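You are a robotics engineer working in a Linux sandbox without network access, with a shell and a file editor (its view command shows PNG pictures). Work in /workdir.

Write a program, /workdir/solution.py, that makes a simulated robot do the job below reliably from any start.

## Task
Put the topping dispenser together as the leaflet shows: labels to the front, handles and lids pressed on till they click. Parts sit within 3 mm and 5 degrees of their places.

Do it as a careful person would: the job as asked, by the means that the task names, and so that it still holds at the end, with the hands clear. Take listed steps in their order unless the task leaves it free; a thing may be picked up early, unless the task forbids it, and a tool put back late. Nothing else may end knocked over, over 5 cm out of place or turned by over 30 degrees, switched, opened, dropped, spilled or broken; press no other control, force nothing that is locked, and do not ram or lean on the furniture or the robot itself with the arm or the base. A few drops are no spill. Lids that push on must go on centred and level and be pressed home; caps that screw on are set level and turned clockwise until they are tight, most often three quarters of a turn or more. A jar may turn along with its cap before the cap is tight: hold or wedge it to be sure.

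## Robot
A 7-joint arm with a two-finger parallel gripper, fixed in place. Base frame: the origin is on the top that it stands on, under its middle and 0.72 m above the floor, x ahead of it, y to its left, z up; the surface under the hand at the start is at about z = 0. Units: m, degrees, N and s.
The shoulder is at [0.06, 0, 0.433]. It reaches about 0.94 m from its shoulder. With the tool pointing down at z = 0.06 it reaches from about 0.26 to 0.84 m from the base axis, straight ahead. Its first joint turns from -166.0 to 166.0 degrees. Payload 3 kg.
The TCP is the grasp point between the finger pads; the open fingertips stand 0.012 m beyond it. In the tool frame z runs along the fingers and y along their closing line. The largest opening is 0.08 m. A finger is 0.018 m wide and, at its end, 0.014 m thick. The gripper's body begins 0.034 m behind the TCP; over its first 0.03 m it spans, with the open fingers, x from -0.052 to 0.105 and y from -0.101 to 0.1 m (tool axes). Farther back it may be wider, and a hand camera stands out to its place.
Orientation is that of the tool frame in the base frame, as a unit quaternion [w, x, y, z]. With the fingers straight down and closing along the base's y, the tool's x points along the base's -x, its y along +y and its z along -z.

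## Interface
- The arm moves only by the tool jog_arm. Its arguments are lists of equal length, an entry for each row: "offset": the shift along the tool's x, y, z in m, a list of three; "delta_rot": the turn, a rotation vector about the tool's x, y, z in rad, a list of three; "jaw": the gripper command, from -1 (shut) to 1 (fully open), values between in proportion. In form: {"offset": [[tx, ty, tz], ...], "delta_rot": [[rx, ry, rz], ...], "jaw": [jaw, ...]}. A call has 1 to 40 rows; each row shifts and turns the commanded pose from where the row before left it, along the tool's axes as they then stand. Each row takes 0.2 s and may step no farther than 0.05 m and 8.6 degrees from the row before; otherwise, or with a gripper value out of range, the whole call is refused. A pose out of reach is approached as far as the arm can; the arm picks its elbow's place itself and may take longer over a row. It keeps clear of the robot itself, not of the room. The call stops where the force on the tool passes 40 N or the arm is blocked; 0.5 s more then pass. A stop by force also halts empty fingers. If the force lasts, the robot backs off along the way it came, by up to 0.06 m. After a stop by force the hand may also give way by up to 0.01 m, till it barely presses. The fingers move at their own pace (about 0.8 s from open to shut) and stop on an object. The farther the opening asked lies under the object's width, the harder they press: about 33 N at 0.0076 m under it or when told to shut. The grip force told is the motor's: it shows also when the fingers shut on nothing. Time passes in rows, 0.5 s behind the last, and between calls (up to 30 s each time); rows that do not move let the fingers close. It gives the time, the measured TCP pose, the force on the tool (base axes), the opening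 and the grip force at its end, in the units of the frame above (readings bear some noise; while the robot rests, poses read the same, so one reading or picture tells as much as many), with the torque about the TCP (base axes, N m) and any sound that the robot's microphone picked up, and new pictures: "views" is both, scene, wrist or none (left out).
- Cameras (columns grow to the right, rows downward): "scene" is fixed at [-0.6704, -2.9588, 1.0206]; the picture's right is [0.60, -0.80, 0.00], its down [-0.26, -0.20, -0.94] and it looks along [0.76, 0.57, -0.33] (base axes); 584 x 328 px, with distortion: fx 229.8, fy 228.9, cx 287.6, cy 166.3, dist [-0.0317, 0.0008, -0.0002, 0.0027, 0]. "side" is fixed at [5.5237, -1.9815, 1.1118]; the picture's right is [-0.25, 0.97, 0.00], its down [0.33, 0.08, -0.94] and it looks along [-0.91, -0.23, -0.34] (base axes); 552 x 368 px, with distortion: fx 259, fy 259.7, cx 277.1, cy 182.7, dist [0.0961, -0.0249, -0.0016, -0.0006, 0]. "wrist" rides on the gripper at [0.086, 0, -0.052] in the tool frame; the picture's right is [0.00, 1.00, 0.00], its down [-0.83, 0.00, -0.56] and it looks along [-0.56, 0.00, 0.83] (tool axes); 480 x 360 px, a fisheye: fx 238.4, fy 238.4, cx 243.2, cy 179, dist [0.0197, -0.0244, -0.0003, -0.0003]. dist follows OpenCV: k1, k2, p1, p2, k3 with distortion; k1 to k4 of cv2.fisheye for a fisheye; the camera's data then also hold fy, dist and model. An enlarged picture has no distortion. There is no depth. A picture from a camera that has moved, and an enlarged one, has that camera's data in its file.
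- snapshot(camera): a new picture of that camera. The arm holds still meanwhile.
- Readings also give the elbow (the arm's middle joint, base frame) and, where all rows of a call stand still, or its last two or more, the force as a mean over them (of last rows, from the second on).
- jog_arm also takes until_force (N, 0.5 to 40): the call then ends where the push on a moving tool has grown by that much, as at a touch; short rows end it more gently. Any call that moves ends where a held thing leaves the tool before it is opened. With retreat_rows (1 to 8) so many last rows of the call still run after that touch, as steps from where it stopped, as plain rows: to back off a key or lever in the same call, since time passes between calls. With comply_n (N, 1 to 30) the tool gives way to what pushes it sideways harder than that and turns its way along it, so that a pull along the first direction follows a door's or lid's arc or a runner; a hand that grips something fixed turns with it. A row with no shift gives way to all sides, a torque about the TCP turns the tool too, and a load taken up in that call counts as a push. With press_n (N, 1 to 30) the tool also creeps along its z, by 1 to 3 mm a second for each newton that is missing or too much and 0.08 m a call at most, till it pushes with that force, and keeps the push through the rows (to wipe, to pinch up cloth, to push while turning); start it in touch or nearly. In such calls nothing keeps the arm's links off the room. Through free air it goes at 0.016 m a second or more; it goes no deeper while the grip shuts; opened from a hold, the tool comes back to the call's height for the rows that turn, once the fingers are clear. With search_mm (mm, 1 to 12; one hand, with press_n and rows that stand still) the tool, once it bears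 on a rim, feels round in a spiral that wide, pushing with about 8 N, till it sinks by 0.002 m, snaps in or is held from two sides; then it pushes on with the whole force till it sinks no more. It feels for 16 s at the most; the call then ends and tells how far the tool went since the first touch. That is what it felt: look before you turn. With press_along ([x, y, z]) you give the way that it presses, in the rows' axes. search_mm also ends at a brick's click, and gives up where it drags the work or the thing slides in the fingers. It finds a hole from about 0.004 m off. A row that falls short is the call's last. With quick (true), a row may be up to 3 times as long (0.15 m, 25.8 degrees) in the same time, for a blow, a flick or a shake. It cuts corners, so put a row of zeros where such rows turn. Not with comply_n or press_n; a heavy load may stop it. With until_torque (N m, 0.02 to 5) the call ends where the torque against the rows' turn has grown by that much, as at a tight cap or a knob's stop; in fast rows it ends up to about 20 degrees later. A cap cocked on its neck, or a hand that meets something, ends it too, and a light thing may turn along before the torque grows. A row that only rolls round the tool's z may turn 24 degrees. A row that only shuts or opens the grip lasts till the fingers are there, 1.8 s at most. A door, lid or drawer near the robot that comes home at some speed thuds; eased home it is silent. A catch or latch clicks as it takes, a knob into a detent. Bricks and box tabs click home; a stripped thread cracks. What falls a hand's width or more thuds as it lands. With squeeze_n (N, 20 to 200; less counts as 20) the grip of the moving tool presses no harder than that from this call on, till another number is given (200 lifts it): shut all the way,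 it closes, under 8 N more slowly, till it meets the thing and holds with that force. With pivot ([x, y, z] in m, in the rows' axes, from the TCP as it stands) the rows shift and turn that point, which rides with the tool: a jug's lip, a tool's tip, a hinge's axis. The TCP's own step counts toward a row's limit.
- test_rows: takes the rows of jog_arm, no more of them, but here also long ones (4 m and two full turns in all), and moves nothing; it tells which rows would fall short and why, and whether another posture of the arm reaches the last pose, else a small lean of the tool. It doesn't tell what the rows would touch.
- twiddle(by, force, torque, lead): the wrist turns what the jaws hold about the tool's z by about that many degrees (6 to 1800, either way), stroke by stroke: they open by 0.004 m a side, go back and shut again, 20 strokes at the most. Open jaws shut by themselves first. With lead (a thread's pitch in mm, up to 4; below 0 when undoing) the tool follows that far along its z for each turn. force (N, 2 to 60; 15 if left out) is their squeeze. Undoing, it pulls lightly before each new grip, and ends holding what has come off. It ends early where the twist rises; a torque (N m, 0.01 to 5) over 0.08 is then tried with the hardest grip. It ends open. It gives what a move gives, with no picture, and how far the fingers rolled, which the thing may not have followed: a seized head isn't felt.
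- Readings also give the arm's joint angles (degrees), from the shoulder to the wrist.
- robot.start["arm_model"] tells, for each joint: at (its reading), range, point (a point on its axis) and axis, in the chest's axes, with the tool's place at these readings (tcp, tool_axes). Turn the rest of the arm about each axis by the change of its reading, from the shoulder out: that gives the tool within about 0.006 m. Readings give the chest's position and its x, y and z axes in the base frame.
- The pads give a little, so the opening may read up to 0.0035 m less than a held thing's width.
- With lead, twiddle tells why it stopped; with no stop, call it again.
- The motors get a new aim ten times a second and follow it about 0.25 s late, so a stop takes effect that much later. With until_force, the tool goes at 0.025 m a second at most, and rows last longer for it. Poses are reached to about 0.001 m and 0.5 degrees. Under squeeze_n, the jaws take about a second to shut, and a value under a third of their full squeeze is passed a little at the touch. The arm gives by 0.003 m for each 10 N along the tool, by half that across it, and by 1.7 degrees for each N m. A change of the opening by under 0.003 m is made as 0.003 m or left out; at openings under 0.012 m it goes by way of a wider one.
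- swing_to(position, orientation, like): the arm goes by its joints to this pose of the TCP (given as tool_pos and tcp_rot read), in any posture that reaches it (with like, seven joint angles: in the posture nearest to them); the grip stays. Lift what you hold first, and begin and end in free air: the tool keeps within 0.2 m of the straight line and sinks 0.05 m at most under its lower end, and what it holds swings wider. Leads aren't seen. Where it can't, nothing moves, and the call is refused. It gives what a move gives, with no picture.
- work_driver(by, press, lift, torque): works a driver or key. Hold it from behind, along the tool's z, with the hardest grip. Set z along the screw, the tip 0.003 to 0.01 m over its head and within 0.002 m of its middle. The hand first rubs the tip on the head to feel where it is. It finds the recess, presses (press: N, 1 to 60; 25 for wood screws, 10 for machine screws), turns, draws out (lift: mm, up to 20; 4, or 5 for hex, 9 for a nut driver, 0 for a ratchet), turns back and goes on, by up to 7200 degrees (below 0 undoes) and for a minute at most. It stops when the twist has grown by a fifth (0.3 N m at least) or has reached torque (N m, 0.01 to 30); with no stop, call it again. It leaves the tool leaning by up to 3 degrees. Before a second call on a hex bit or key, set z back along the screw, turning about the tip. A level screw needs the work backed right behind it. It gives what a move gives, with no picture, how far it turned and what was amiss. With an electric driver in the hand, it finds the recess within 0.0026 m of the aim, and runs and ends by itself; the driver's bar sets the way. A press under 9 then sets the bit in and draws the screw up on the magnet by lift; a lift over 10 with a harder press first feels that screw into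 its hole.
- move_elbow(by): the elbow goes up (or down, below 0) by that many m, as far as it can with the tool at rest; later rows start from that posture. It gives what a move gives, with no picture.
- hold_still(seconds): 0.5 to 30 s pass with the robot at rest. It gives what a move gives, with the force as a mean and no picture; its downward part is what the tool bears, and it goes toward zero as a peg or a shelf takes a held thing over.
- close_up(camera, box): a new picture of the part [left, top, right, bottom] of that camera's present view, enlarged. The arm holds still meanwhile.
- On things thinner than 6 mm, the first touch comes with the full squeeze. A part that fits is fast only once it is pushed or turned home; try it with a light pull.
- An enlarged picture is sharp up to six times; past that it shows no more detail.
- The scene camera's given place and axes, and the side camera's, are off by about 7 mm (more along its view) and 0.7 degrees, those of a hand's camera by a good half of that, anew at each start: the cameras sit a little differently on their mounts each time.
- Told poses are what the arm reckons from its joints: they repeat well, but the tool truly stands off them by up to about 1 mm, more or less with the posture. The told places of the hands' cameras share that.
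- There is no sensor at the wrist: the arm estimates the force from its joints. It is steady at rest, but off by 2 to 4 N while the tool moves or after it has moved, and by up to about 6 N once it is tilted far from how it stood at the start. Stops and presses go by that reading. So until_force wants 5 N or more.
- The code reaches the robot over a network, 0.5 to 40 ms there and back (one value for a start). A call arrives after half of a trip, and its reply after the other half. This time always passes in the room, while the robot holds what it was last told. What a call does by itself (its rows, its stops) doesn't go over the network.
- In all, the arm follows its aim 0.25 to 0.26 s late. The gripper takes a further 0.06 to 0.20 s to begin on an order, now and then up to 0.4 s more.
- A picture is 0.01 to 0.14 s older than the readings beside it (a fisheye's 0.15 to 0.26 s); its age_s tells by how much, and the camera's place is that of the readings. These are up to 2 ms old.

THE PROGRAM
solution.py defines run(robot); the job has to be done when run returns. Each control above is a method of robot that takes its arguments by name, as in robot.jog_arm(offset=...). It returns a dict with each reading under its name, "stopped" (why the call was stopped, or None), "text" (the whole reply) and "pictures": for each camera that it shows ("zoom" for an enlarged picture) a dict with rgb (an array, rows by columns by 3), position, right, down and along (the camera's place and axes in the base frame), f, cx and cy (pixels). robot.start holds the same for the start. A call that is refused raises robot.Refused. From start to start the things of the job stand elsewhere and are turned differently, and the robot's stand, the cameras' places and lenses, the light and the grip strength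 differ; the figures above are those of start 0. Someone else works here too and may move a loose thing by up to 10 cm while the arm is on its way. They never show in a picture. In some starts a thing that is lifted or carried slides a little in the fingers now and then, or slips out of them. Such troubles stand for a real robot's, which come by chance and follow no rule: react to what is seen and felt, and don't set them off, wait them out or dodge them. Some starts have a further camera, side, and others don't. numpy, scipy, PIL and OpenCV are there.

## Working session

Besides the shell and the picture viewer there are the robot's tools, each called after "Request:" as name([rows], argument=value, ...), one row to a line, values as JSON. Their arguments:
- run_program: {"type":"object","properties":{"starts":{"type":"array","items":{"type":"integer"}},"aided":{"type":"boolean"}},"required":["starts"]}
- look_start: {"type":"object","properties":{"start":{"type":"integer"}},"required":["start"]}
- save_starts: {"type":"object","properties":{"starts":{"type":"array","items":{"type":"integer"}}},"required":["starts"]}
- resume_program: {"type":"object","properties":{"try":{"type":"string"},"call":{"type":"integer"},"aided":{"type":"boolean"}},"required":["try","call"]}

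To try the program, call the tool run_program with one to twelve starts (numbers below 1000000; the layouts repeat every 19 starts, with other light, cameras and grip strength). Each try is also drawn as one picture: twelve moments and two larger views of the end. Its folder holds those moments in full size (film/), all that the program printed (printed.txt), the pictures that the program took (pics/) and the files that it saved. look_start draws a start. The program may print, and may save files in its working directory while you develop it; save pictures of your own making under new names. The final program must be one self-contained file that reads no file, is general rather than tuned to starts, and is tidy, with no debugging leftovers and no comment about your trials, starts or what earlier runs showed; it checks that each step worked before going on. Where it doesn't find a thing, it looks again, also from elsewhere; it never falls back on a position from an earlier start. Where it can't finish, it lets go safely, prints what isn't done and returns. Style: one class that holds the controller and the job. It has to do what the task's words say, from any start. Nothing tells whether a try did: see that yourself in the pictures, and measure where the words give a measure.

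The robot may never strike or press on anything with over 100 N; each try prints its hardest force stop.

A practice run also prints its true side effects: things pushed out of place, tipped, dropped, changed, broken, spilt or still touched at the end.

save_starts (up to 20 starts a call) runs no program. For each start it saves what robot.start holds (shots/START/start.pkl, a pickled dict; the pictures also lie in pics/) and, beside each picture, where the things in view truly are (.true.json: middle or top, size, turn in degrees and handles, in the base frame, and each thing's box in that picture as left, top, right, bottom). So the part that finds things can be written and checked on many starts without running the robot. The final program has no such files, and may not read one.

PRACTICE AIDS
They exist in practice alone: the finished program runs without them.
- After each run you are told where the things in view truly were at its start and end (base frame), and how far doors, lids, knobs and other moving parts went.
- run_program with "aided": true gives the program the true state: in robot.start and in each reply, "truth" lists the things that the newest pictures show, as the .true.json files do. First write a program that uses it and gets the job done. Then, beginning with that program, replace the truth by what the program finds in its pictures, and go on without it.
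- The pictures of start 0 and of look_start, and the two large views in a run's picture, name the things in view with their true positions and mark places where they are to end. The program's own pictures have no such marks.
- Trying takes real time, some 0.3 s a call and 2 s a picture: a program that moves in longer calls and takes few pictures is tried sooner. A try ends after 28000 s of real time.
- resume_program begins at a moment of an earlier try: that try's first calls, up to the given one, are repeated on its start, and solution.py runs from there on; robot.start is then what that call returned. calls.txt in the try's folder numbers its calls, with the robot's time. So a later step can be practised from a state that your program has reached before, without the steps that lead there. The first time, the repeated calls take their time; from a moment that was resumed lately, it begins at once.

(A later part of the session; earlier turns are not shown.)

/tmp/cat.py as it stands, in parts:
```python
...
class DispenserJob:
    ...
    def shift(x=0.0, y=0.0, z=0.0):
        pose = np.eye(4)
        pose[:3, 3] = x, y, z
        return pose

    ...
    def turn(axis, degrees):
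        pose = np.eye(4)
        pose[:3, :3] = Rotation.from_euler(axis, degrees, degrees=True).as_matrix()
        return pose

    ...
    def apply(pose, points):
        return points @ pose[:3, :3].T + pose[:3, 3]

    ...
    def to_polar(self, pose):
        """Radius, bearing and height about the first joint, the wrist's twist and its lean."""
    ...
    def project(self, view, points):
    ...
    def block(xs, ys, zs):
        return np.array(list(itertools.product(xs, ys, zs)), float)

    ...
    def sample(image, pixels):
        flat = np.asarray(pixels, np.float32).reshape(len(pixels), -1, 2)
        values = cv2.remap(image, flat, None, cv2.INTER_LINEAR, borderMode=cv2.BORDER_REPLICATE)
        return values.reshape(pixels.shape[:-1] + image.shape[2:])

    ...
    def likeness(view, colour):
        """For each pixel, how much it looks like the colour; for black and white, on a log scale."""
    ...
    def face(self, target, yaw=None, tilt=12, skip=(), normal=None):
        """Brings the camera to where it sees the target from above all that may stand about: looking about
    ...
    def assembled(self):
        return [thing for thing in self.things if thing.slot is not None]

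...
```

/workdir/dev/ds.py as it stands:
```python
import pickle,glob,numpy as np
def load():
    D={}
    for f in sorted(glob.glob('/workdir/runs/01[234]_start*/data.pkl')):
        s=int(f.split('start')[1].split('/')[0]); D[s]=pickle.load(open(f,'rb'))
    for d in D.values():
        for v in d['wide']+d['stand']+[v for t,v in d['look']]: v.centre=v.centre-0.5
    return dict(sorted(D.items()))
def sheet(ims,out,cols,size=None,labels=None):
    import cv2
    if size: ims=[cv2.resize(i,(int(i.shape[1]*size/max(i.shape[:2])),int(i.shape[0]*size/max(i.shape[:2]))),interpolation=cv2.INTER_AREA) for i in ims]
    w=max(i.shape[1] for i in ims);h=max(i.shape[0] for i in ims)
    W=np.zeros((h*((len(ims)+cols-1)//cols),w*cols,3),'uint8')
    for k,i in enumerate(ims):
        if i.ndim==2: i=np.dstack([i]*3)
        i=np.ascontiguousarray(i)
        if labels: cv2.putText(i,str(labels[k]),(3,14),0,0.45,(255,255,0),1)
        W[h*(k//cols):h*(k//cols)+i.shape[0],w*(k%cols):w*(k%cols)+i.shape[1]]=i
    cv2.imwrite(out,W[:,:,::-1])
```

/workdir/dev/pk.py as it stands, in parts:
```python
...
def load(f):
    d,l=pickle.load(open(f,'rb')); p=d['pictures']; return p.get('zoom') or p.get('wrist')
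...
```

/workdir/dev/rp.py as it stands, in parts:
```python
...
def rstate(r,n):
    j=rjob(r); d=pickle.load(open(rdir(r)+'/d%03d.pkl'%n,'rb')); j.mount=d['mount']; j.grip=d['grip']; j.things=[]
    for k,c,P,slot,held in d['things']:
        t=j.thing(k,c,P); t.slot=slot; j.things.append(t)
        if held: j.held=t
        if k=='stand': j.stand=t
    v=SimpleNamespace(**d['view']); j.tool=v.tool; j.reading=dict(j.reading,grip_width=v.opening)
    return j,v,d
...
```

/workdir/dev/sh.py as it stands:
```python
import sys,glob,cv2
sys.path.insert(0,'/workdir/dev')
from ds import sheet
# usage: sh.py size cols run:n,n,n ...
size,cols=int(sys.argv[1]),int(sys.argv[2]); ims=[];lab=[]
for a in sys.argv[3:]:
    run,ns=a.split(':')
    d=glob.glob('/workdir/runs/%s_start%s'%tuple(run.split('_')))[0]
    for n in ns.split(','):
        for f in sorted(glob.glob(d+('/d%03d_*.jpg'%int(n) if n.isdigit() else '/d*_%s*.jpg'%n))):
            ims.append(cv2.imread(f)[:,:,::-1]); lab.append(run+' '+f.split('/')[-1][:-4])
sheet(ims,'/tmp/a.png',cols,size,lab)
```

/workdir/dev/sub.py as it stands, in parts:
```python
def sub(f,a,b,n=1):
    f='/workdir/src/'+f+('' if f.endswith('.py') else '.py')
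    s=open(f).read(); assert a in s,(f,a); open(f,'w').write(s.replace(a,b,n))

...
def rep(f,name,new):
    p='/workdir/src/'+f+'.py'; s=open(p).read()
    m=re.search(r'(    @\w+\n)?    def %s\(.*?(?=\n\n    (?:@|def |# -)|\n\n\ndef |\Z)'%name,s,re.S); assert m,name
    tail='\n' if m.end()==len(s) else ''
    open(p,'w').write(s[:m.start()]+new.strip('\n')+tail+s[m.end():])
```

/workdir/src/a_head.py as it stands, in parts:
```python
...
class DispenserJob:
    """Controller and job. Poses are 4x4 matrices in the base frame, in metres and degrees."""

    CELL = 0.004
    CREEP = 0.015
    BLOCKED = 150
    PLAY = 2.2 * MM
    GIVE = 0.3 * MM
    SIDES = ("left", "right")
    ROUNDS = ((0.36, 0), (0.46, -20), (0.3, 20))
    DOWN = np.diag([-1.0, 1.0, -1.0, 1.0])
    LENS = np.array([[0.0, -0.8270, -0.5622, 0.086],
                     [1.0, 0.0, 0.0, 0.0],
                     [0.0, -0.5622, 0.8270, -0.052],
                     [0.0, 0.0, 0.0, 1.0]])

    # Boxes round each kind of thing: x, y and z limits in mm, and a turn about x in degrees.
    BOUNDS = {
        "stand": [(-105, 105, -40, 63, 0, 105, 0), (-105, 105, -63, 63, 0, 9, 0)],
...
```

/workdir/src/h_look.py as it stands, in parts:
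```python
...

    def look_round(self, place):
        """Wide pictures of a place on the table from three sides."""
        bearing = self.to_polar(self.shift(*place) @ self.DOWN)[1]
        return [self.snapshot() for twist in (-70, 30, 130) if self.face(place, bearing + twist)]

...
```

```bash
cd /workdir/dev; python3 - <<'E'
import pickle,numpy as np
rows=pickle.load(open('/tmp/t70.pkl','rb'))
for kind in('lid','chute','handle'):
    T=[b for r,n,k,d,b,f,ref in rows if k==kind and d<0.008]
    P=[b for r,n,k,d,b,f,ref in rows if k==kind and d>0.04]
    print(kind,' true',len(T),np.percentile(T,[0,1,5,25,50,75,95,99,100]).round())
    print(' phantom',len(P),np.percentile(P,[0,5,10,25,50,75,95]).round())
print([(r,n,b) for r,n,k,d,b,f,ref in rows if r=='035_50' and n in(105,106) or r=='035_59' and n in (96,97,98)])
E
grep -h " found " ../runs/03[1-5]_start*/log.txt | grep -v "not found" | python3 -c "
import sys,re
n=0
for l in sys.stdin:
    m=re.search(r'T\[(\S+) (\S+) (\S+)\]',l); n+=1
    if not m or max(abs(float(x)) for x in m.groups())>8: print(l[:150].rstrip())
print(n)"
```

```text
lid  true 126 [16. 21. 24. 31. 35. 41. 59. 71. 77.]
 phantom 208 [ 13.  29.  32.  54.  90. 110. 169.]
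chute  true 227 [  4.   5.   8.  13.  26.  42.  54.  57. 112.]
 phantom 452 [  3.  32.  37.  51. 101. 131. 197.]
handle  true 149 [131. 133. 144. 214. 232. 249. 255. 255. 255.]
 phantom 242 [ 12.  36.  67. 101. 143. 202. 249.]
[('035_50', 105, np.float64(90.33333333333333)), ('035_50', 106, np.float64(129.66666666666666)), ('035_59', 96, np.float64(64.66666666666667)), ('035_59', 97, np.float64(13.333333333333334)), ('035_59', 98, np.float64(81.66666666666667))]
1360 1017 REFUSED it found no way there; nothing moved
 907  634 REFUSED it found no way there; nothing moved
 498  336 REFUSED it found no way there; nothing moved
 788  567 found tumbled wheel 0.252 [0.203 0.277 0.039] T[-33.10 29.20 -91.40] y123.8 t90
 858  613 REFUSED it found no way there; nothing moved
1126  828 REFUSED it found no way there; nothing moved
  52   32 REFUSED it found no way there; nothing moved
 638  428 found handle white 0.756 [0.495 -0.174 0.01] T[30.10 -29.20 -54.70] y38.0 t57
 875  590 found handle white 0.767 [0.483 -0.182 0.01] T[-12.10 -7.10 -20.00] y50.0 t180
 812  535 REFUSED it found no way there; nothing moved
1340  940 REFUSED it found no way there; nothing moved
1838 1338 REFUSED it found no way there; nothing moved
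2300 1721 found handle white 0.838 [0.412 0.53 0.01] T[-24.50 41.20 -27.90] y-18.0 t72
2443 1825 REFUSED it found no way there; nothing moved
2985 2290 REFUSED it found no way there; nothing moved
1169  795 REFUSED it found no way there; nothing moved
1178  807 REFUSED it found no way there; nothing moved
1179  808 REFUSED it found no way there; nothing moved
1180  809 REFUSED it found no way there; nothing moved
1349  908 REFUSED it found no way there; nothing moved
1529 1050 REFUSED it found no way there; nothing moved
1990 1382 found tumbled handle 0.321 [0.173 0.401 0.052] T[-254.10 272.00 41.70] y6.3 t0
2368 1658 REFUSED it found no way there; nothing moved
2374 1664 REFUSED it found no way there; nothing moved
2375 1665 REFUSED it found no way there; nothing moved
2376 1666 REFUSED it found no way there; nothing moved
2377 1667 REFUSED it found no way there; nothing moved
2378 1668 REFUSED it found no way there; nothing moved
2379 1669 REFUSED it found no way there; nothing moved
2380 1670 REFUSED it found no way there; nothing moved
2526 1764 REFUSED it found no way there; nothing moved
2684 1889 REFUSED it found no way there; nothing moved
2692 1906 REFUSED it found no way there; nothing moved
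 539  307 REFUSED it found no way there; nothing moved
 760  416 REFUSED it found no way there; nothing moved
 788  445 REFUSED it found no way there; nothing moved
 793  449 REFUSED it found no way there; nothing moved
 797  453 REFUSED it found no way there; nothing moved
 807  459 REFUSED it found no way there; nothing moved
 818  467 REFUSED it found no way there; nothing moved
 823  471 REFUSED it found no way there; nothing moved
 824  472 REFUSED it found no way there; nothing moved
 825  472 REFUSED it found no way there; nothing moved
 827  473 REFUSED it found no way there; nothing moved
 829  474 REFUSED it found no way there; nothing moved
 830  475 REFUSED it found no way there; nothing moved
 832  476 REFUSED it found no way there; nothing moved
 833  477 REFUSED it found no way there; nothing moved
 835  478 REFUSED it found no way there; nothing moved
 837  478 REFUSED it found no way there; nothing moved
 838  479 REFUSED it found no way there; nothing moved
 840  480 REFUSED it found no way there; nothing moved
 842  481 REFUSED it found no way there; nothing moved
 843  482 REFUSED it found no way there; nothing moved
 845  483 REFUSED it found no way there; nothing moved
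 846  484 REFUSED it found no way there; nothing moved
 847  484 REFUSED it found no way there; nothing moved
 849  485 REFUSED it found no way there; nothing moved
 850  486 REFUSED it found no way there; nothing moved
 852  487 REFUSED it found no way there; nothing moved
 854  488 REFUSED it found no way there; nothing moved
 855  489 REFUSED it found no way there; nothing moved
 857  490 REFUSED it found no way there; nothing moved
 951  533 found tumbled chute 0.318 [0.282 0.565 0.053] T[34.90 259.30 -66.00] y-26.2 t0
1294  709 REFUSED it found no way there; nothing moved
1370  740 REFUSED it found no way there; nothing moved
1496  803 REFUSED it found no way there; nothing moved
1507  812 REFUSED it found no way there; nothing moved
1509  813 REFUSED it found no way there; nothing moved
1510  814 REFUSED it found no way there; nothing moved
1511  815 REFUSED it found no way there; nothing moved
1514  817 REFUSED it found no way there; nothing moved
1516  818 REFUSED it found no way there; nothing moved
1517  819 REFUSED it found no way there; nothing moved
1519  820 REFUSED it found no way there; nothing moved
1529  829 REFUSED it found no way there; nothing moved
1540  837 REFUSED it found no way there; nothing moved
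1550  846 REFUSED it found no way there; nothing moved
1561  854 REFUSED it found no way there; nothing moved
1566  858 REFUSED it found no way there; nothing moved
1570  861 REFUSED it found no way there; nothing moved
1574  864 REFUSED it found no way there; nothing moved
1578  868 REFUSED it found no way there; nothing moved
1588  876 REFUSED it found no way there; nothing moved
1598  885 REFUSED it found no way there; nothing moved
1609  893 REFUSED it found no way there; nothing moved
1619  902 REFUSED it found no way there; nothing moved
1629  911 REFUSED it found no way there; nothing moved
1639  919 REFUSED it found no way there; nothing moved
1650  928 REFUSED it found no way there; nothing moved
1950 1082 REFUSED it found no way there; nothing moved
1964 1093 REFUSED it found no way there; nothing moved
1965 1094 REFUSED it found no way there; nothing moved
1967 1095 REFUSED it found no way there; nothing moved
1968 1096 REFUSED it found no way there; nothing moved
1970 1096 REFUSED it found no way there; nothing moved
1971 1097 REFUSED it found no way there; nothing moved
1972 1098 REFUSED it found no way there; nothing moved
1973 1099 REFUSED it found no way there; nothing moved
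1976 1101 REFUSED it found no way there; nothing moved
1982 1106 REFUSED it found no way there; nothing moved
1988 1111 REFUSED it found no way there; nothing moved
2180 1216 found tumbled chute 0.373 [0.32 0.017 0.067] T[209.80 -173.40 -75.40] y89.6 t0
2552 1415 REFUSED it found no way there; nothing moved
2806 1561 REFUSED it found no way there; nothing moved
2814 1566 REFUSED it found no way there; nothing moved
2823 1576 REFUSED it found no way there; nothing moved
2832 1584 REFUSED it found no way there; nothing moved
2841 1593 REFUSED it found no way there; nothing moved
2857 1606 REFUSED it found no way there; nothing moved
2863 1613 REFUSED it found no way there; nothing moved
2873 1622 REFUSED it found no way there; nothing moved
2883 1631 REFUSED it found no way there; nothing moved
2888 1635 REFUSED it found no way there; nothing moved
2889 1636 REFUSED it found no way there; nothing moved
2891 1636 REFUSED it found no way there; nothing moved
2892 1637 REFUSED it found no way there; nothing moved
3017 1715 REFUSED it found no way there; nothing moved
3094 1722 REFUSED it found no way there; nothing moved
3098 1754 REFUSED it found no way there; nothing moved
3099 1755 REFUSED it found no way there; nothing moved
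3101 1756 REFUSED it found no way there; nothing moved
3102 1757 REFUSED it found no way there; nothing moved
3103 1758 REFUSED it found no way there; nothing moved
3105 1759 REFUSED it found no way there; nothing moved
3106 1760 REFUSED it found no way there; nothing moved
3107 1760 REFUSED it found no way there; nothing moved
3117 1769 REFUSED it found no way there; nothing moved
3126 1778 REFUSED it found no way there; nothing moved
3135 1786 REFUSED it found no way there; nothing moved
3145 1795 REFUSED it found no way there; nothing moved
3146 1796 REFUSED it found no way there; nothing moved
3147 1797 REFUSED it found no way there; nothing moved
3148 1798 REFUSED it found no way there; nothing moved
3149 1798 REFUSED it found no way there; nothing moved
3159 1807 REFUSED it found no way there; nothing moved
3168 1816 REFUSED it found no way there; nothing moved
3177 1824 REFUSED it found no way there; nothing moved
3187 1833 REFUSED it found no way there; nothing moved
3196 1842 REFUSED it found no way there; nothing moved
3206 1850 REFUSED it found no way there; nothing moved
3215 1859 REFUSED it found no way there; nothing moved
3526 2010 REFUSED it found no way there; nothing moved
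3532 2044 REFUSED it found no way there; nothing moved
3533 2045 REFUSED it found no way there; nothing moved
3535 2046 REFUSED it found no way there; nothing moved
3536 2047 REFUSED it found no way there; nothing moved
3537 2048 REFUSED it found no way there; nothing moved
3539 2049 REFUSED it found no way there; nothing moved
3540 2049 REFUSED it found no way there; nothing moved
3541 2050 REFUSED it found no way there; nothing moved
3542 2051 REFUSED it found no way there; nothing moved
3544 2052 REFUSED it found no way there; nothing moved
3545 2053 REFUSED it found no way there; nothing moved
3620 2090 found chute black 0.269 [0.403 -0.055 0.072] T[292.80 -245.00 -70.40] y32.1 t0
4028 2326 REFUSED it found no way there; nothing moved
4056 2355 REFUSED it found no way there; nothing moved
4060 2358 REFUSED it found no way there; nothing moved
4064 2362 REFUSED it found no way there; nothing moved
4074 2368 REFUSED it found no way there; nothing moved
4085 2376 REFUSED it found no way there; nothing moved
4089 2380 REFUSED it found no way there; nothing moved
4091 2381 REFUSED it found no way there; nothing moved
4092 2382 REFUSED it found no way there; nothing moved
4093 2382 REFUSED it found no way there; nothing moved
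4095 2383 REFUSED it found no way there; nothing moved
4097 2384 REFUSED it found no way there; nothing moved
4098 2385 REFUSED it found no way there; nothing moved
4195 2438 found tumbled chute 0.394 [0.3 0.009 0.052] T[190.30 -180.60 -89.60] y48.3 t0
4420 2577 found tumbled chute 0.421 [0.314 0.011 0.067] T[204.30 -178.90 -75.40] y55.1 t0
4717 2768 REFUSED it found no way there; nothing moved
4731 2781 REFUSED it found no way there; nothing moved
4756 2791 REFUSED it found no way there; nothing moved
4858 2862 REFUSED it found no way there; nothing moved
4868 2872 REFUSED it found no way there; nothing moved
4869 2872 REFUSED it found no way there; nothing moved
4871 2873 REFUSED it found no way there; nothing moved
4872 2874 REFUSED it found no way there; nothing moved
4874 2876 REFUSED it found no way there; nothing moved
4877 2879 REFUSED it found no way there; nothing moved
4879 2881 REFUSED it found no way there; nothing moved
4882 2884 REFUSED it found no way there; nothing moved
4891 2892 REFUSED it found no way there; nothing moved
4900 2901 REFUSED it found no way there; nothing moved
4909 2910 REFUSED it found no way there; nothing moved
4918 2918 REFUSED it found no way there; nothing moved
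4921 2921 REFUSED it found no way there; nothing moved
4924 2924 REFUSED it found no way there; nothing moved
4928 2927 REFUSED it found no way there; nothing moved
4931 2930 REFUSED it found no way there; nothing moved
4940 2939 REFUSED it found no way there; nothing moved
4950 2948 REFUSED it found no way there; nothing moved
4959 2956 REFUSED it found no way there; nothing moved
4968 2965 REFUSED it found no way there; nothing moved
4977 2974 REFUSED it found no way there; nothing moved
4986 2982 REFUSED it found no way there; nothing moved
4994 2991 REFUSED it found no way there; nothing moved
5255 3146 REFUSED it found no way there; nothing moved
5267 3158 REFUSED it found no way there; nothing moved
5268 3159 REFUSED it found no way there; nothing moved
5269 3159 REFUSED it found no way there; nothing moved
5270 3160 REFUSED it found no way there; nothing moved
5271 3161 REFUSED it found no way there; nothing moved
5273 3162 REFUSED it found no way there; nothing moved
5274 3163 REFUSED it found no way there; nothing moved
5275 3164 REFUSED it found no way there; nothing moved
5277 3165 REFUSED it found no way there; nothing moved
5281 3170 REFUSED it found no way there; nothing moved
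5286 3174 REFUSED it found no way there; nothing moved
5328 3198 found chute black 0.254 [0.092 0.187 0.133] T[-17.70 -2.70 -8.80] y-19.1 t0
5459 3285 REFUSED it found no way there; nothing moved
5469 3294 REFUSED it found no way there; nothing moved
5479 3302 REFUSED it found no way there; nothing moved
5500 3316 REFUSED it found no way there; nothing moved
5509 3325 REFUSED it found no way there; nothing moved
5519 3333 REFUSED it found no way there; nothing moved
5528 3342 REFUSED it found no way there; nothing moved
5539 3351 REFUSED it found no way there; nothing moved
5548 3360 REFUSED it found no way there; nothing moved
5559 3369 REFUSED it found no way there; nothing moved
5578 3382 REFUSED it found no way there; nothing moved
5895 3572 REFUSED it found no way there; nothing moved
5906 3593 REFUSED it found no way there; nothing moved
5915 3602 REFUSED it found no way there; nothing moved
5924 3610 REFUSED it found no way there; nothing moved
5933 3619 REFUSED it found no way there; nothing moved
5941 3628 REFUSED it found no way there; nothing moved
5943 3628 REFUSED it found no way there; nothing moved
5944 3629 REFUSED it found no way there; nothing moved
5946 3630 REFUSED it found no way there; nothing moved
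5947 3631 REFUSED it found no way there; nothing moved
5955 3640 REFUSED it found no way there; nothing moved
5964 3648 REFUSED it found no way there; nothing moved
5972 3657 REFUSED it found no way there; nothing moved
5979 3666 REFUSED it found no way there; nothing moved
5981 3666 REFUSED it found no way there; nothing moved
5982 3667 REFUSED it found no way there; nothing moved
5984 3668 REFUSED it found no way there; nothing moved
5985 3669 REFUSED it found no way there; nothing moved
5987 3670 REFUSED it found no way there; nothing moved
5989 3671 REFUSED it found no way there; nothing moved
5990 3671 REFUSED it found no way there; nothing moved
5992 3672 REFUSED it found no way there; nothing moved
5993 3673 REFUSED it found no way there; nothing moved
5995 3674 REFUSED it found no way there; nothing moved
5996 3675 REFUSED it found no way there; nothing moved
6048 3706 found tumbled chute 0.384 [0.296 0.029 0.052] T[186.50 -161.20 -89.60] y47.8 t0
6260 3843 found tumbled chute 0.453 [0.308 0.023 0.053] T[198.00 -167.10 -88.90] y18.0 t0
6457 3969 found tumbled chute 0.448 [0.307 0.023 0.053] T[197.40 -167.30 -88.80] y18.3 t0
6515 4014 REFUSED it found no way there; nothing moved
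6536 4034 REFUSED it found no way there; nothing moved
6682 4123 found tumbled chute 0.432 [0.308 0.022 0.053] T[197.90 -167.60 -89.40] y18.2 t0
6909 4272 found tumbled chute 0.438 [0.3 0.035 0.067] T[190.00 -155.30 -74.60] y-41.1 t0
7079 4378 found tumbled chute 0.453 [0.307 0.023 0.053] T[197.40 -167.50 -88.90] y17.9 t0
7307 4529 found tumbled chute 0.427 [0.316 0.01 0.067] T[205.60 -180.50 -75.20] y46.2 t0
 633  385 found chute black 0.182 [0.573 0.503 0.062] T[314.40 -13.00 -57.30] y-87.8 t0
1810 1345 found handle white 0.805 [0.526 -0.052 0.01] T[26.00 -22.90 -26.20] y-31.0 t89
1355  902 found hopper green 0.657 [0.516 -0.183 0.048] T[-16.40 36.40 -19.30] y10.1 t180
1629 1182 REFUSED it found no way there; nothing moved
 840  490 REFUSED it found no way there; nothing moved
1030  643 REFUSED it found no way there; nothing moved
1033  645 REFUSED it found no way there; nothing moved
1056  644 REFUSED it found no way there; nothing moved
1190  733 found tumbled handle 0.344 [0.273 0.407 0.09] T[-130.40 107.50 -39.80] y-87.7 t90
1345  868 REFUSED it found no way there; nothing moved
1203  731 found handle white 0.824 [0.514 0.024 0.01] T[32.20 -26.90 -122.00] y48.0 t88
1892 1324 found lid black 0.502 [0.302 0.075 0.033] T[-109.60 71.10 -226.50] y23.9 t0
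2024 1427 REFUSED it found no way there; nothing moved
2052 1433 REFUSED it found no way there; nothing moved
2056 1450 REFUSED it found no way there; nothing moved
2060 1457 REFUSED it found no way there; nothing moved
2064 1464 REFUSED it found no way there; nothing moved
2068 1470 REFUSED it found no way there; nothing moved
2073 1479 REFUSED it found no way there; nothing moved
2077 1488 REFUSED it found no way there; nothing moved
2082 1496 REFUSED it found no way there; nothing moved
2087 1505 REFUSED it found no way there; nothing moved
2093 1514 REFUSED it found no way there; nothing moved
2096 1520 REFUSED it found no way there; nothing moved
2100 1527 REFUSED it found no way there; nothing moved
2104 1533 REFUSED it found no way there; nothing moved
2107 1538 REFUSED it found no way there; nothing moved
2109 1542 REFUSED it found no way there; nothing moved
2112 1546 REFUSED it found no way there; nothing moved
2148 1579 REFUSED it found no way there; nothing moved
2236 1650 REFUSED it found no way there; nothing moved
2262 1689 found lid black 0.319 [0.296 0.095 0.039] T[-124.60 91.60 -213.20] y-11.5 t0
2342 1759 REFUSED it found no way there; nothing moved
2348 1774 REFUSED it found no way there; nothing moved
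2395 1823 REFUSED it found no way there; nothing moved
2415 1830 REFUSED it found no way there; nothing moved
2420 1850 REFUSED it found no way there; nothing moved
2423 1856 REFUSED it found no way there; nothing moved
2427 1862 REFUSED it found no way there; nothing moved
2430 1868 REFUSED it found no way there; nothing moved
2435 1877 REFUSED it found no way there; nothing moved
2440 1886 REFUSED it found no way there; nothing moved
2445 1894 REFUSED it found no way there; nothing moved
2450 1903 REFUSED it found no way there; nothing moved
2455 1910 REFUSED it found no way there; nothing moved
2459 1918 REFUSED it found no way there; nothing moved
2463 1926 REFUSED it found no way there; nothing moved
2468 1933 REFUSED it found no way there; nothing moved
2506 1967 REFUSED it found no way there; nothing moved
2591 2035 REFUSED it found no way there; nothing moved
2602 2061 REFUSED it found no way there; nothing moved
2603 2064 REFUSED it found no way there; nothing moved
2605 2065 REFUSED it found no way there; nothing moved
2606 2066 REFUSED it found no way there; nothing moved
2607 2067 REFUSED it found no way there; nothing moved
2608 2068 REFUSED it found no way there; nothing moved
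2609 2069 REFUSED it found no way there; nothing moved
2610 2069 REFUSED it found no way there; nothing moved
2611 2070 REFUSED it found no way there; nothing moved
2612 2071 REFUSED it found no way there; nothing moved
2613 2072 REFUSED it found no way there; nothing moved
2614 2073 REFUSED it found no way there; nothing moved
2615 2074 REFUSED it found no way there; nothing moved
2616 2075 REFUSED it found no way there; nothing moved
2617 2075 REFUSED it found no way there; nothing moved
2618 2076 REFUSED it found no way there; nothing moved
2619 2077 REFUSED it found no way there; nothing moved
2621 2078 REFUSED it found no way there; nothing moved
2622 2079 REFUSED it found no way there; nothing moved
2623 2080 REFUSED it found no way there; nothing moved
2624 2081 REFUSED it found no way there; nothing moved
2625 2082 REFUSED it found no way there; nothing moved
2625 2082 REFUSED it found no way there; nothing moved
2626 2083 REFUSED it found no way there; nothing moved
 600  207 REFUSED it found no way there; nothing moved
 607  247 REFUSED it found no way there; nothing moved
 608  249 REFUSED it found no way there; nothing moved
 610  250 REFUSED it found no way there; nothing moved
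 611  251 REFUSED it found no way there; nothing moved
 612  252 REFUSED it found no way there; nothing moved
 613  253 REFUSED it found no way there; nothing moved
 615  254 REFUSED it found no way there; nothing moved
 616  254 REFUSED it found no way there; nothing moved
 620  260 REFUSED it found no way there; nothing moved
 623  265 REFUSED it found no way there; nothing moved
 627  270 REFUSED it found no way there; nothing moved
 630  275 REFUSED it found no way there; nothing moved
 631  276 REFUSED it found no way there; nothing moved
 632  277 REFUSED it found no way there; nothing moved
 633  278 REFUSED it found no way there; nothing moved
 634  278 REFUSED it found no way there; nothing moved
 635  279 REFUSED it found no way there; nothing moved
 637  280 REFUSED it found no way there; nothing moved
 638  281 REFUSED it found no way there; nothing moved
 639  282 REFUSED it found no way there; nothing moved
 640  283 REFUSED it found no way there; nothing moved
 641  284 REFUSED it found no way there; nothing moved
 642  284 REFUSED it found no way there; nothing moved
1796 1224 REFUSED it found no way there; nothing moved
1799 1230 REFUSED it found no way there; nothing moved
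1799 1230 REFUSED it found no way there; nothing moved
1800 1231 REFUSED it found no way there; nothing moved
1801 1232 REFUSED it found no way there; nothing moved
1802 1233 REFUSED it found no way there; nothing moved
1803 1234 REFUSED it found no way there; nothing moved
1803 1234 REFUSED it found no way there; nothing moved
 692  322 REFUSED it found no way there; nothing moved
 707  348 REFUSED it found no way there; nothing moved
1025  525 REFUSED it found no way there; nothing moved
1168  604 REFUSED it found no way there; nothing moved
1171  617 REFUSED it found no way there; nothing moved
1624 1096 REFUSED it found no way there; nothing moved
2002 1429 REFUSED it found no way there; nothing moved
2058 1473 REFUSED it found no way there; nothing moved
2569 1953 REFUSED it found no way there; nothing moved
2136 1524 REFUSED it found no way there; nothing moved
2145 1538 REFUSED it found no way there; nothing moved
2150 1544 REFUSED it found no way there; nothing moved
1412  940 REFUSED it found no way there; nothing moved
1413  941 REFUSED it found no way there; nothing moved
1426  949 REFUSED it found no way there; nothing moved
1427  950 REFUSED it found no way there; nothing moved
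1827 1301 REFUSED it found no way there; nothing moved
1856 1326 REFUSED it found no way there; nothing moved
1945 1404 REFUSED it found no way there; nothing moved
1990 1436 REFUSED it found no way there; nothing moved
1656 1051 found handle white 0.793 [0.485 -0.111 0.01] T[48.90 -21.80 -27.90] y-27.0 t72
1719 1103 found handle white 0.816 [0.396 -0.234 0.017] T[-72.10 16.70 6.70] y-39.1 t0
1818 1192 found handle white 0.779 [0.39 -0.075 0.01] T[-46.40 13.60 -28.10] y-27.0 t72
2526 1846 found tumbled lid 0.728 [0.339 -0.295 0.073] T[43.60 -56.50 -185.90] y-27.0 t2
2643 1967 REFUSED it found no way there; nothing moved
1120  694 REFUSED it found no way there; nothing moved
1122  695 REFUSED it found no way there; nothing moved
1744 1230 found tumbled lid 0.6 [0.318 0.291 0.164] T[-51.00 109.80 -95.30] y5.7 t1
2403 1666 found tumbled lid 0.547 [0.113 0.499 0.038] T[-399.30 -57.70 25.30] y9.3 t0
2420 1680 REFUSED it found no way there; nothing moved
2462 1703 found tumbled lid 0.413 [-0.025 0.209 0.066] T[-537.10 -347.80 53.30] y43.3 t0
2712 1861 REFUSED it found no way there; nothing moved
2766 1896 REFUSED it found no way there; nothing moved
2779 1906 REFUSED it found no way there; nothing moved
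2785 1911 REFUSED it found no way there; nothing moved
2790 1917 REFUSED it found no way there; nothing moved
2815 1932 REFUSED it found no way there; nothing moved
2904 1993 REFUSED it found no way there; nothing moved
2931 2011 REFUSED it found no way there; nothing moved
2955 2021 REFUSED it found no way there; nothing moved
3027 2062 REFUSED it found no way there; nothing moved
3116 2131 REFUSED it found no way there; nothing moved
3122 2136 REFUSED it found no way there; nothing moved
3126 2140 REFUSED it found no way there; nothing moved
3130 2143 REFUSED it found no way there; nothing moved
3133 2147 REFUSED it found no way there; nothing moved
3135 2148 REFUSED it found no way there; nothing moved
3136 2149 REFUSED it found no way there; nothing moved
3137 2150 REFUSED it found no way there; nothing moved
3139 2150 REFUSED it found no way there; nothing moved
3140 2151 REFUSED it found no way there; nothing moved
3141 2152 REFUSED it found no way there; nothing moved
3143 2153 REFUSED it found no way there; nothing moved
3148 2156 REFUSED it found no way there; nothing moved
3421 2325 REFUSED it found no way there; nothing moved
 786  497 REFUSED it found no way there; nothing moved
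 798  525 REFUSED it found no way there; nothing moved
 801  530 REFUSED it found no way there; nothing moved
 804  535 REFUSED it found no way there; nothing moved
 808  540 REFUSED it found no way there; nothing moved
 809  540 REFUSED it found no way there; nothing moved
 810  541 REFUSED it found no way there; nothing moved
 811  542 REFUSED it found no way there; nothing moved
 834  561 REFUSED it found no way there; nothing moved
 775  401 REFUSED it found no way there; nothing moved
 779  408 REFUSED it found no way there; nothing moved
 781  412 REFUSED it found no way there; nothing moved
 784  416 REFUSED it found no way there; nothing moved
 787  419 REFUSED it found no way there; nothing moved
 790  422 REFUSED it found no way there; nothing moved
 793  428 REFUSED it found no way there; nothing moved
 796  433 REFUSED it found no way there; nothing moved
 799  438 REFUSED it found no way there; nothing moved
 800  439 REFUSED it found no way there; nothing moved
 801  440 REFUSED it found no way there; nothing moved
 802  441 REFUSED it found no way there; nothing moved
 803  442 REFUSED it found no way there; nothing moved
 806  447 REFUSED it found no way there; nothing moved
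 810  452 REFUSED it found no way there; nothing moved
 813  458 REFUSED it found no way there; nothing moved
1094  607 REFUSED it found no way there; nothing moved
1001
```

```bash
cd /workdir; cp -r src bak/src_ctx11; cat dev/sub.py; grep -n "def close_up" -A22 src/c_geom.py; grep -n "def gap\b\|def gap(" -A6 src/c_geom.py; grep -n "def note" -A14 src/c_geom.py; grep -n "def jog" -A22 src/c_geom.py
```

```text
def sub(f,a,b,n=1):
    f='/workdir/src/'+f+('' if f.endswith('.py') else '.py')
    s=open(f).read(); assert a in s,(f,a); open(f,'w').write(s.replace(a,b,n))

import re
def rep(f,name,new):
    p='/workdir/src/'+f+'.py'; s=open(p).read()
    m=re.search(r'(    @\w+\n)?    def %s\(.*?(?=\n\n    (?:@|def |# -)|\n\n\ndef |\Z)'%name,s,re.S); assert m,name
    tail='\n' if m.end()==len(s) else ''
    open(p,'w').write(s[:m.start()]+new.strip('\n')+tail+s[m.end():])
200:    def close_up(self, points):
201-        """An enlarged picture that holds the points."""
202-        wide = SimpleNamespace(**{**vars(self.wide), "told": self.tool @ self.LENS})
203-        pixels = self.project(wide, points)
204-        size = np.array(self.wide.rgb.shape[1::-1])
205-        low, high = np.clip(pixels.min(0), 0, size), np.clip(pixels.max(0), 0, size)
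206-        half = np.clip((high - low) / 2, 38, 150)
207-        middle = np.clip((low + high) / 2, half, size - half)
208-        box = [int(value) for value in (*(middle - half), *(middle + half))]
209-        return self.coarser(self.read_picture(self.robot.close_up(camera="wrist", box=box)["pictures"]["zoom"]), points)
210-
211-    def coarser(self, view, points):
212-        """The view with no more pixels for each millimetre than the shapes are true to."""
213-        factor = 4.0 / MM * np.linalg.norm(points.mean(0) - self.eye(view)) / view.f
214-        if factor < 0.95:
215-            view.rgb = cv2.resize(view.rgb, None, fx=factor, fy=factor, interpolation=cv2.INTER_AREA)
216-            view.f, view.centre = view.f * factor, (view.centre + 0.5) * factor - 0.5
217-        return view
218-
219-    def project(self, view, points):
220-        camera = view.told @ self.mount
221-        local = (points - camera[:3, 3]) @ camera[:3, :3]
222-        if view.dist is None:
30:    def gap(cls, a, b):
31-        """Distance and angle between two poses."""
32-        step = cls.between(a, b)
33-        return np.linalg.norm(step[:3]), np.degrees(np.linalg.norm(step[3:]))
34-
35-    @staticmethod
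36-    def apply(pose, points):
131:    def note(self, reply):
132-        """Takes in the readings of a reply."""
133-        w, x, y, z = reply["tcp_rot"]
134-        self.reading = reply
135-        self.tool = self.shift(*reply["tool_pos"])
136-        self.tool[:3, :3] = Rotation.from_quat([x, y, z, w]).as_matrix()
137-        self.angles = np.radians(reply["joint angles"])
138-        self.force = np.array(reply.get("mean force", reply["wrist_force"]))
139-        self.heard += str(reply.get("heard", ""))
140-        if "heard" in reply["text"] or reply["stopped"]: self.log("  *", reply.get("heard"), str(reply["stopped"])[:90], self.force)  #D
141-
142-    def rows(self, path):
143-        """The rows that lead from the first of the poses through the others."""
144-        steps = np.array([self.between(a, b) for a, b in zip(path, path[1:])])
145-        return {"offset": steps[:, :3].tolist(), "delta_rot": steps[:, 3:].tolist(), "jaw": [self.jaw] * len(steps)}
147:    def jog(self, path, rest=0, **options):
148-        """Runs through the poses and then rests for some rows. False if the arm was stopped or fell short."""
149-        path = [self.tool, *path]
150-        path += path[-1:] * rest
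151-        for first in range(0, len(path) - 1, 40):
152-            batch = path[first:first + 41]
153-            self.note(self.robot.jog_arm(**self.rows(batch), **options))
154-            if self.reading["stopped"] or self.gap(self.tool, batch[-1])[0] > 0.02:
155-                if not self.reading["stopped"]: self.log("SHORT", self.gap(self.tool, batch[-1]), self.to_polar(self.tool), self.reading["text"][:200])  #D
156-                return False
157-        return True
158-
159-    def move(self, path, rest=0):
160-        """Like jog, but a stop is an error."""
161-        arrived = self.jog(path, rest)
162-        if self.reading["stopped"]:
163-            raise RuntimeError("the arm was stopped")
164-        return arrived
165-
166-    def line(self, start, goal, step=0.02):
167-        distance, angle = self.gap(start, goal)
168-        count = int(max(distance / step, angle / 6)) + 1
169-        whole = self.between(start, goal)
```

```bash
cd /workdir/dev; export OMP_NUM_THREADS=1; cat > t71.py <<'E'
from rp import *
out=[]
for d in sorted(glob.glob('/workdir/runs/0[23][0-9]_start*')):
    r=d.split('/')[-1].replace('_start','_')
    for f in sorted(glob.glob(d+'/d*_seated_wheel.jpg')):
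        n=int(f.split('/')[-1][1:4])
        try: j,v,D=rstate(r,n)
        except Exception as e: continue
        pose=D['items'][0][1]; P=j.stand.pose.copy(); P[:3,3]=pose[:3,3]
        if pose[:3,1]@P[:3,1]<0: P=P@j.turn('z',180)
        end=j.apply(P,j.block((-2.5,-1.5,1.5,2.5),(-37,-35,-33),[0])*0.001)
        out.append((j.sample(j.likeness(v,'red'),j.project(v,end[None])).mean(),r,n))
out.sort(); print(len(out),[(round(float(a),2),r,n) for a,r,n in out[:14]])
E
python3 t71.py
```

```text
150 [(0.0, '035_50', 36), (0.0, '035_50', 37), (0.33, '022_7', 25), (0.39, '024_15', 28), (0.5, '024_7', 25), (0.5, '020_3', 25), (0.5, '020_9', 34), (0.5, '024_15', 36), (0.5, '024_6', 25), (0.5, '029_6', 28), (0.5, '035_58', 60), (0.52, '020_12', 30), (0.55, '024_4', 33), (0.56, '022_6', 28)]
```

```bash
cd /workdir/dev; python3 sh.py 300 4 035_50:36,37 022_7:25 024_15:28 024_7:25 020_3:25 035_58:60 029_6:28; sed -i "s/out\[:14\]\])/out[:14]],[a for a,r,n in out if r=='035_60'], np.percentile([a[0] for a in out],[10,25,50]))/" t71.py;  python3 t71.py | cut -c300-; grep "seated wheel" ../runs/035_start50/log.txt | cut -c1-150
```

```text
.float32(1.0), np.float32(1.0)] [0.61 0.75 1.  ]
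 795  423 seated wheel 0.374 [2.40 1.80 0.1 -0 5.20 0.2] T[30.90 350.30 112.00] y17.1 t90 rel[-206.40 236.10 18.00] -17
 798  425 seated wheel 0.205 [-2.90 0.8 1.60 0.5 9.70 -0.2] T[30.90 350.30 112.00] y17.1 t90 rel[-206.40 236.10 18.00] -17
 992  568 seated wheel 0.597 [-0.6 0.1 1.40 0.3 49.60 0.2] T[-0.2 1.10 -1.50] y0.1 t90 rel[50.30 -3.80 130.00] 0
1066  624 seated wheel 0.641 [-0.5 -0.8 0.4 0 -3.90 -0] T[-1.20 0.3 -0.9] y-179.9 t90 rel[-50.70 -4.80 130.00] -180
```

View /tmp/a.png

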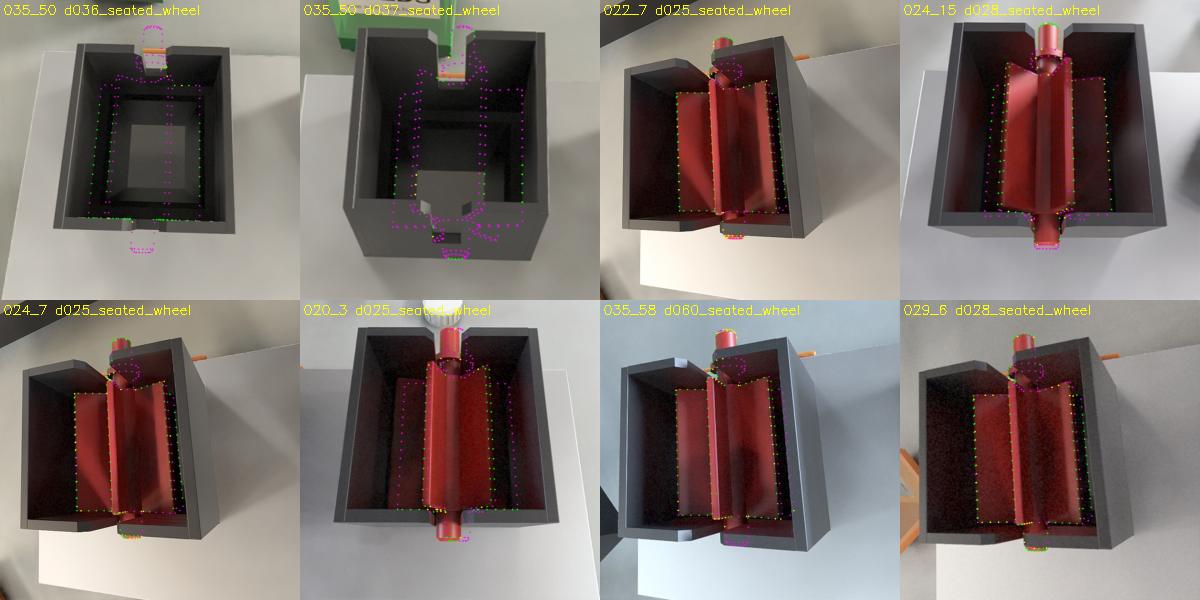

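```bash
cd /workdir/dev; python3 - <<'E'
from sub import *
sub('a_head','''    SIDES = ("left", "right")
''','''    SIDES = ("left", "right")
    LOOSE_FITS = ("chute", "wheel", "hopper")
''')
rep('h_look','look_round','''
    def look_round(self, place, look):
        """Pictures of a place from three sides, each taken by calling look."""
        bearing, skip = self.to_polar(self.shift(*place) @ self.DOWN)[1], [self.stand, *self.assembled()]
        return [look() for twist in (-70, 30, 130) if self.face(place, bearing + twist, skip=skip)]
''')
E
grep -n "skip=self.assembled()\|look_round" ../src/*.py
```

```text
../src/h_look.py:15:    def look_round(self, place, look):
../src/h_look.py:50:            views = self.look_round(place)
../src/h_look.py:251:                 if self.face(self.middle(part), bearing + twist, skip=self.assembled())]
../src/j_act.py:266:        self.face(front[:3, 3], tilt=25, skip=self.assembled(), normal=-front[:3, 1])
```

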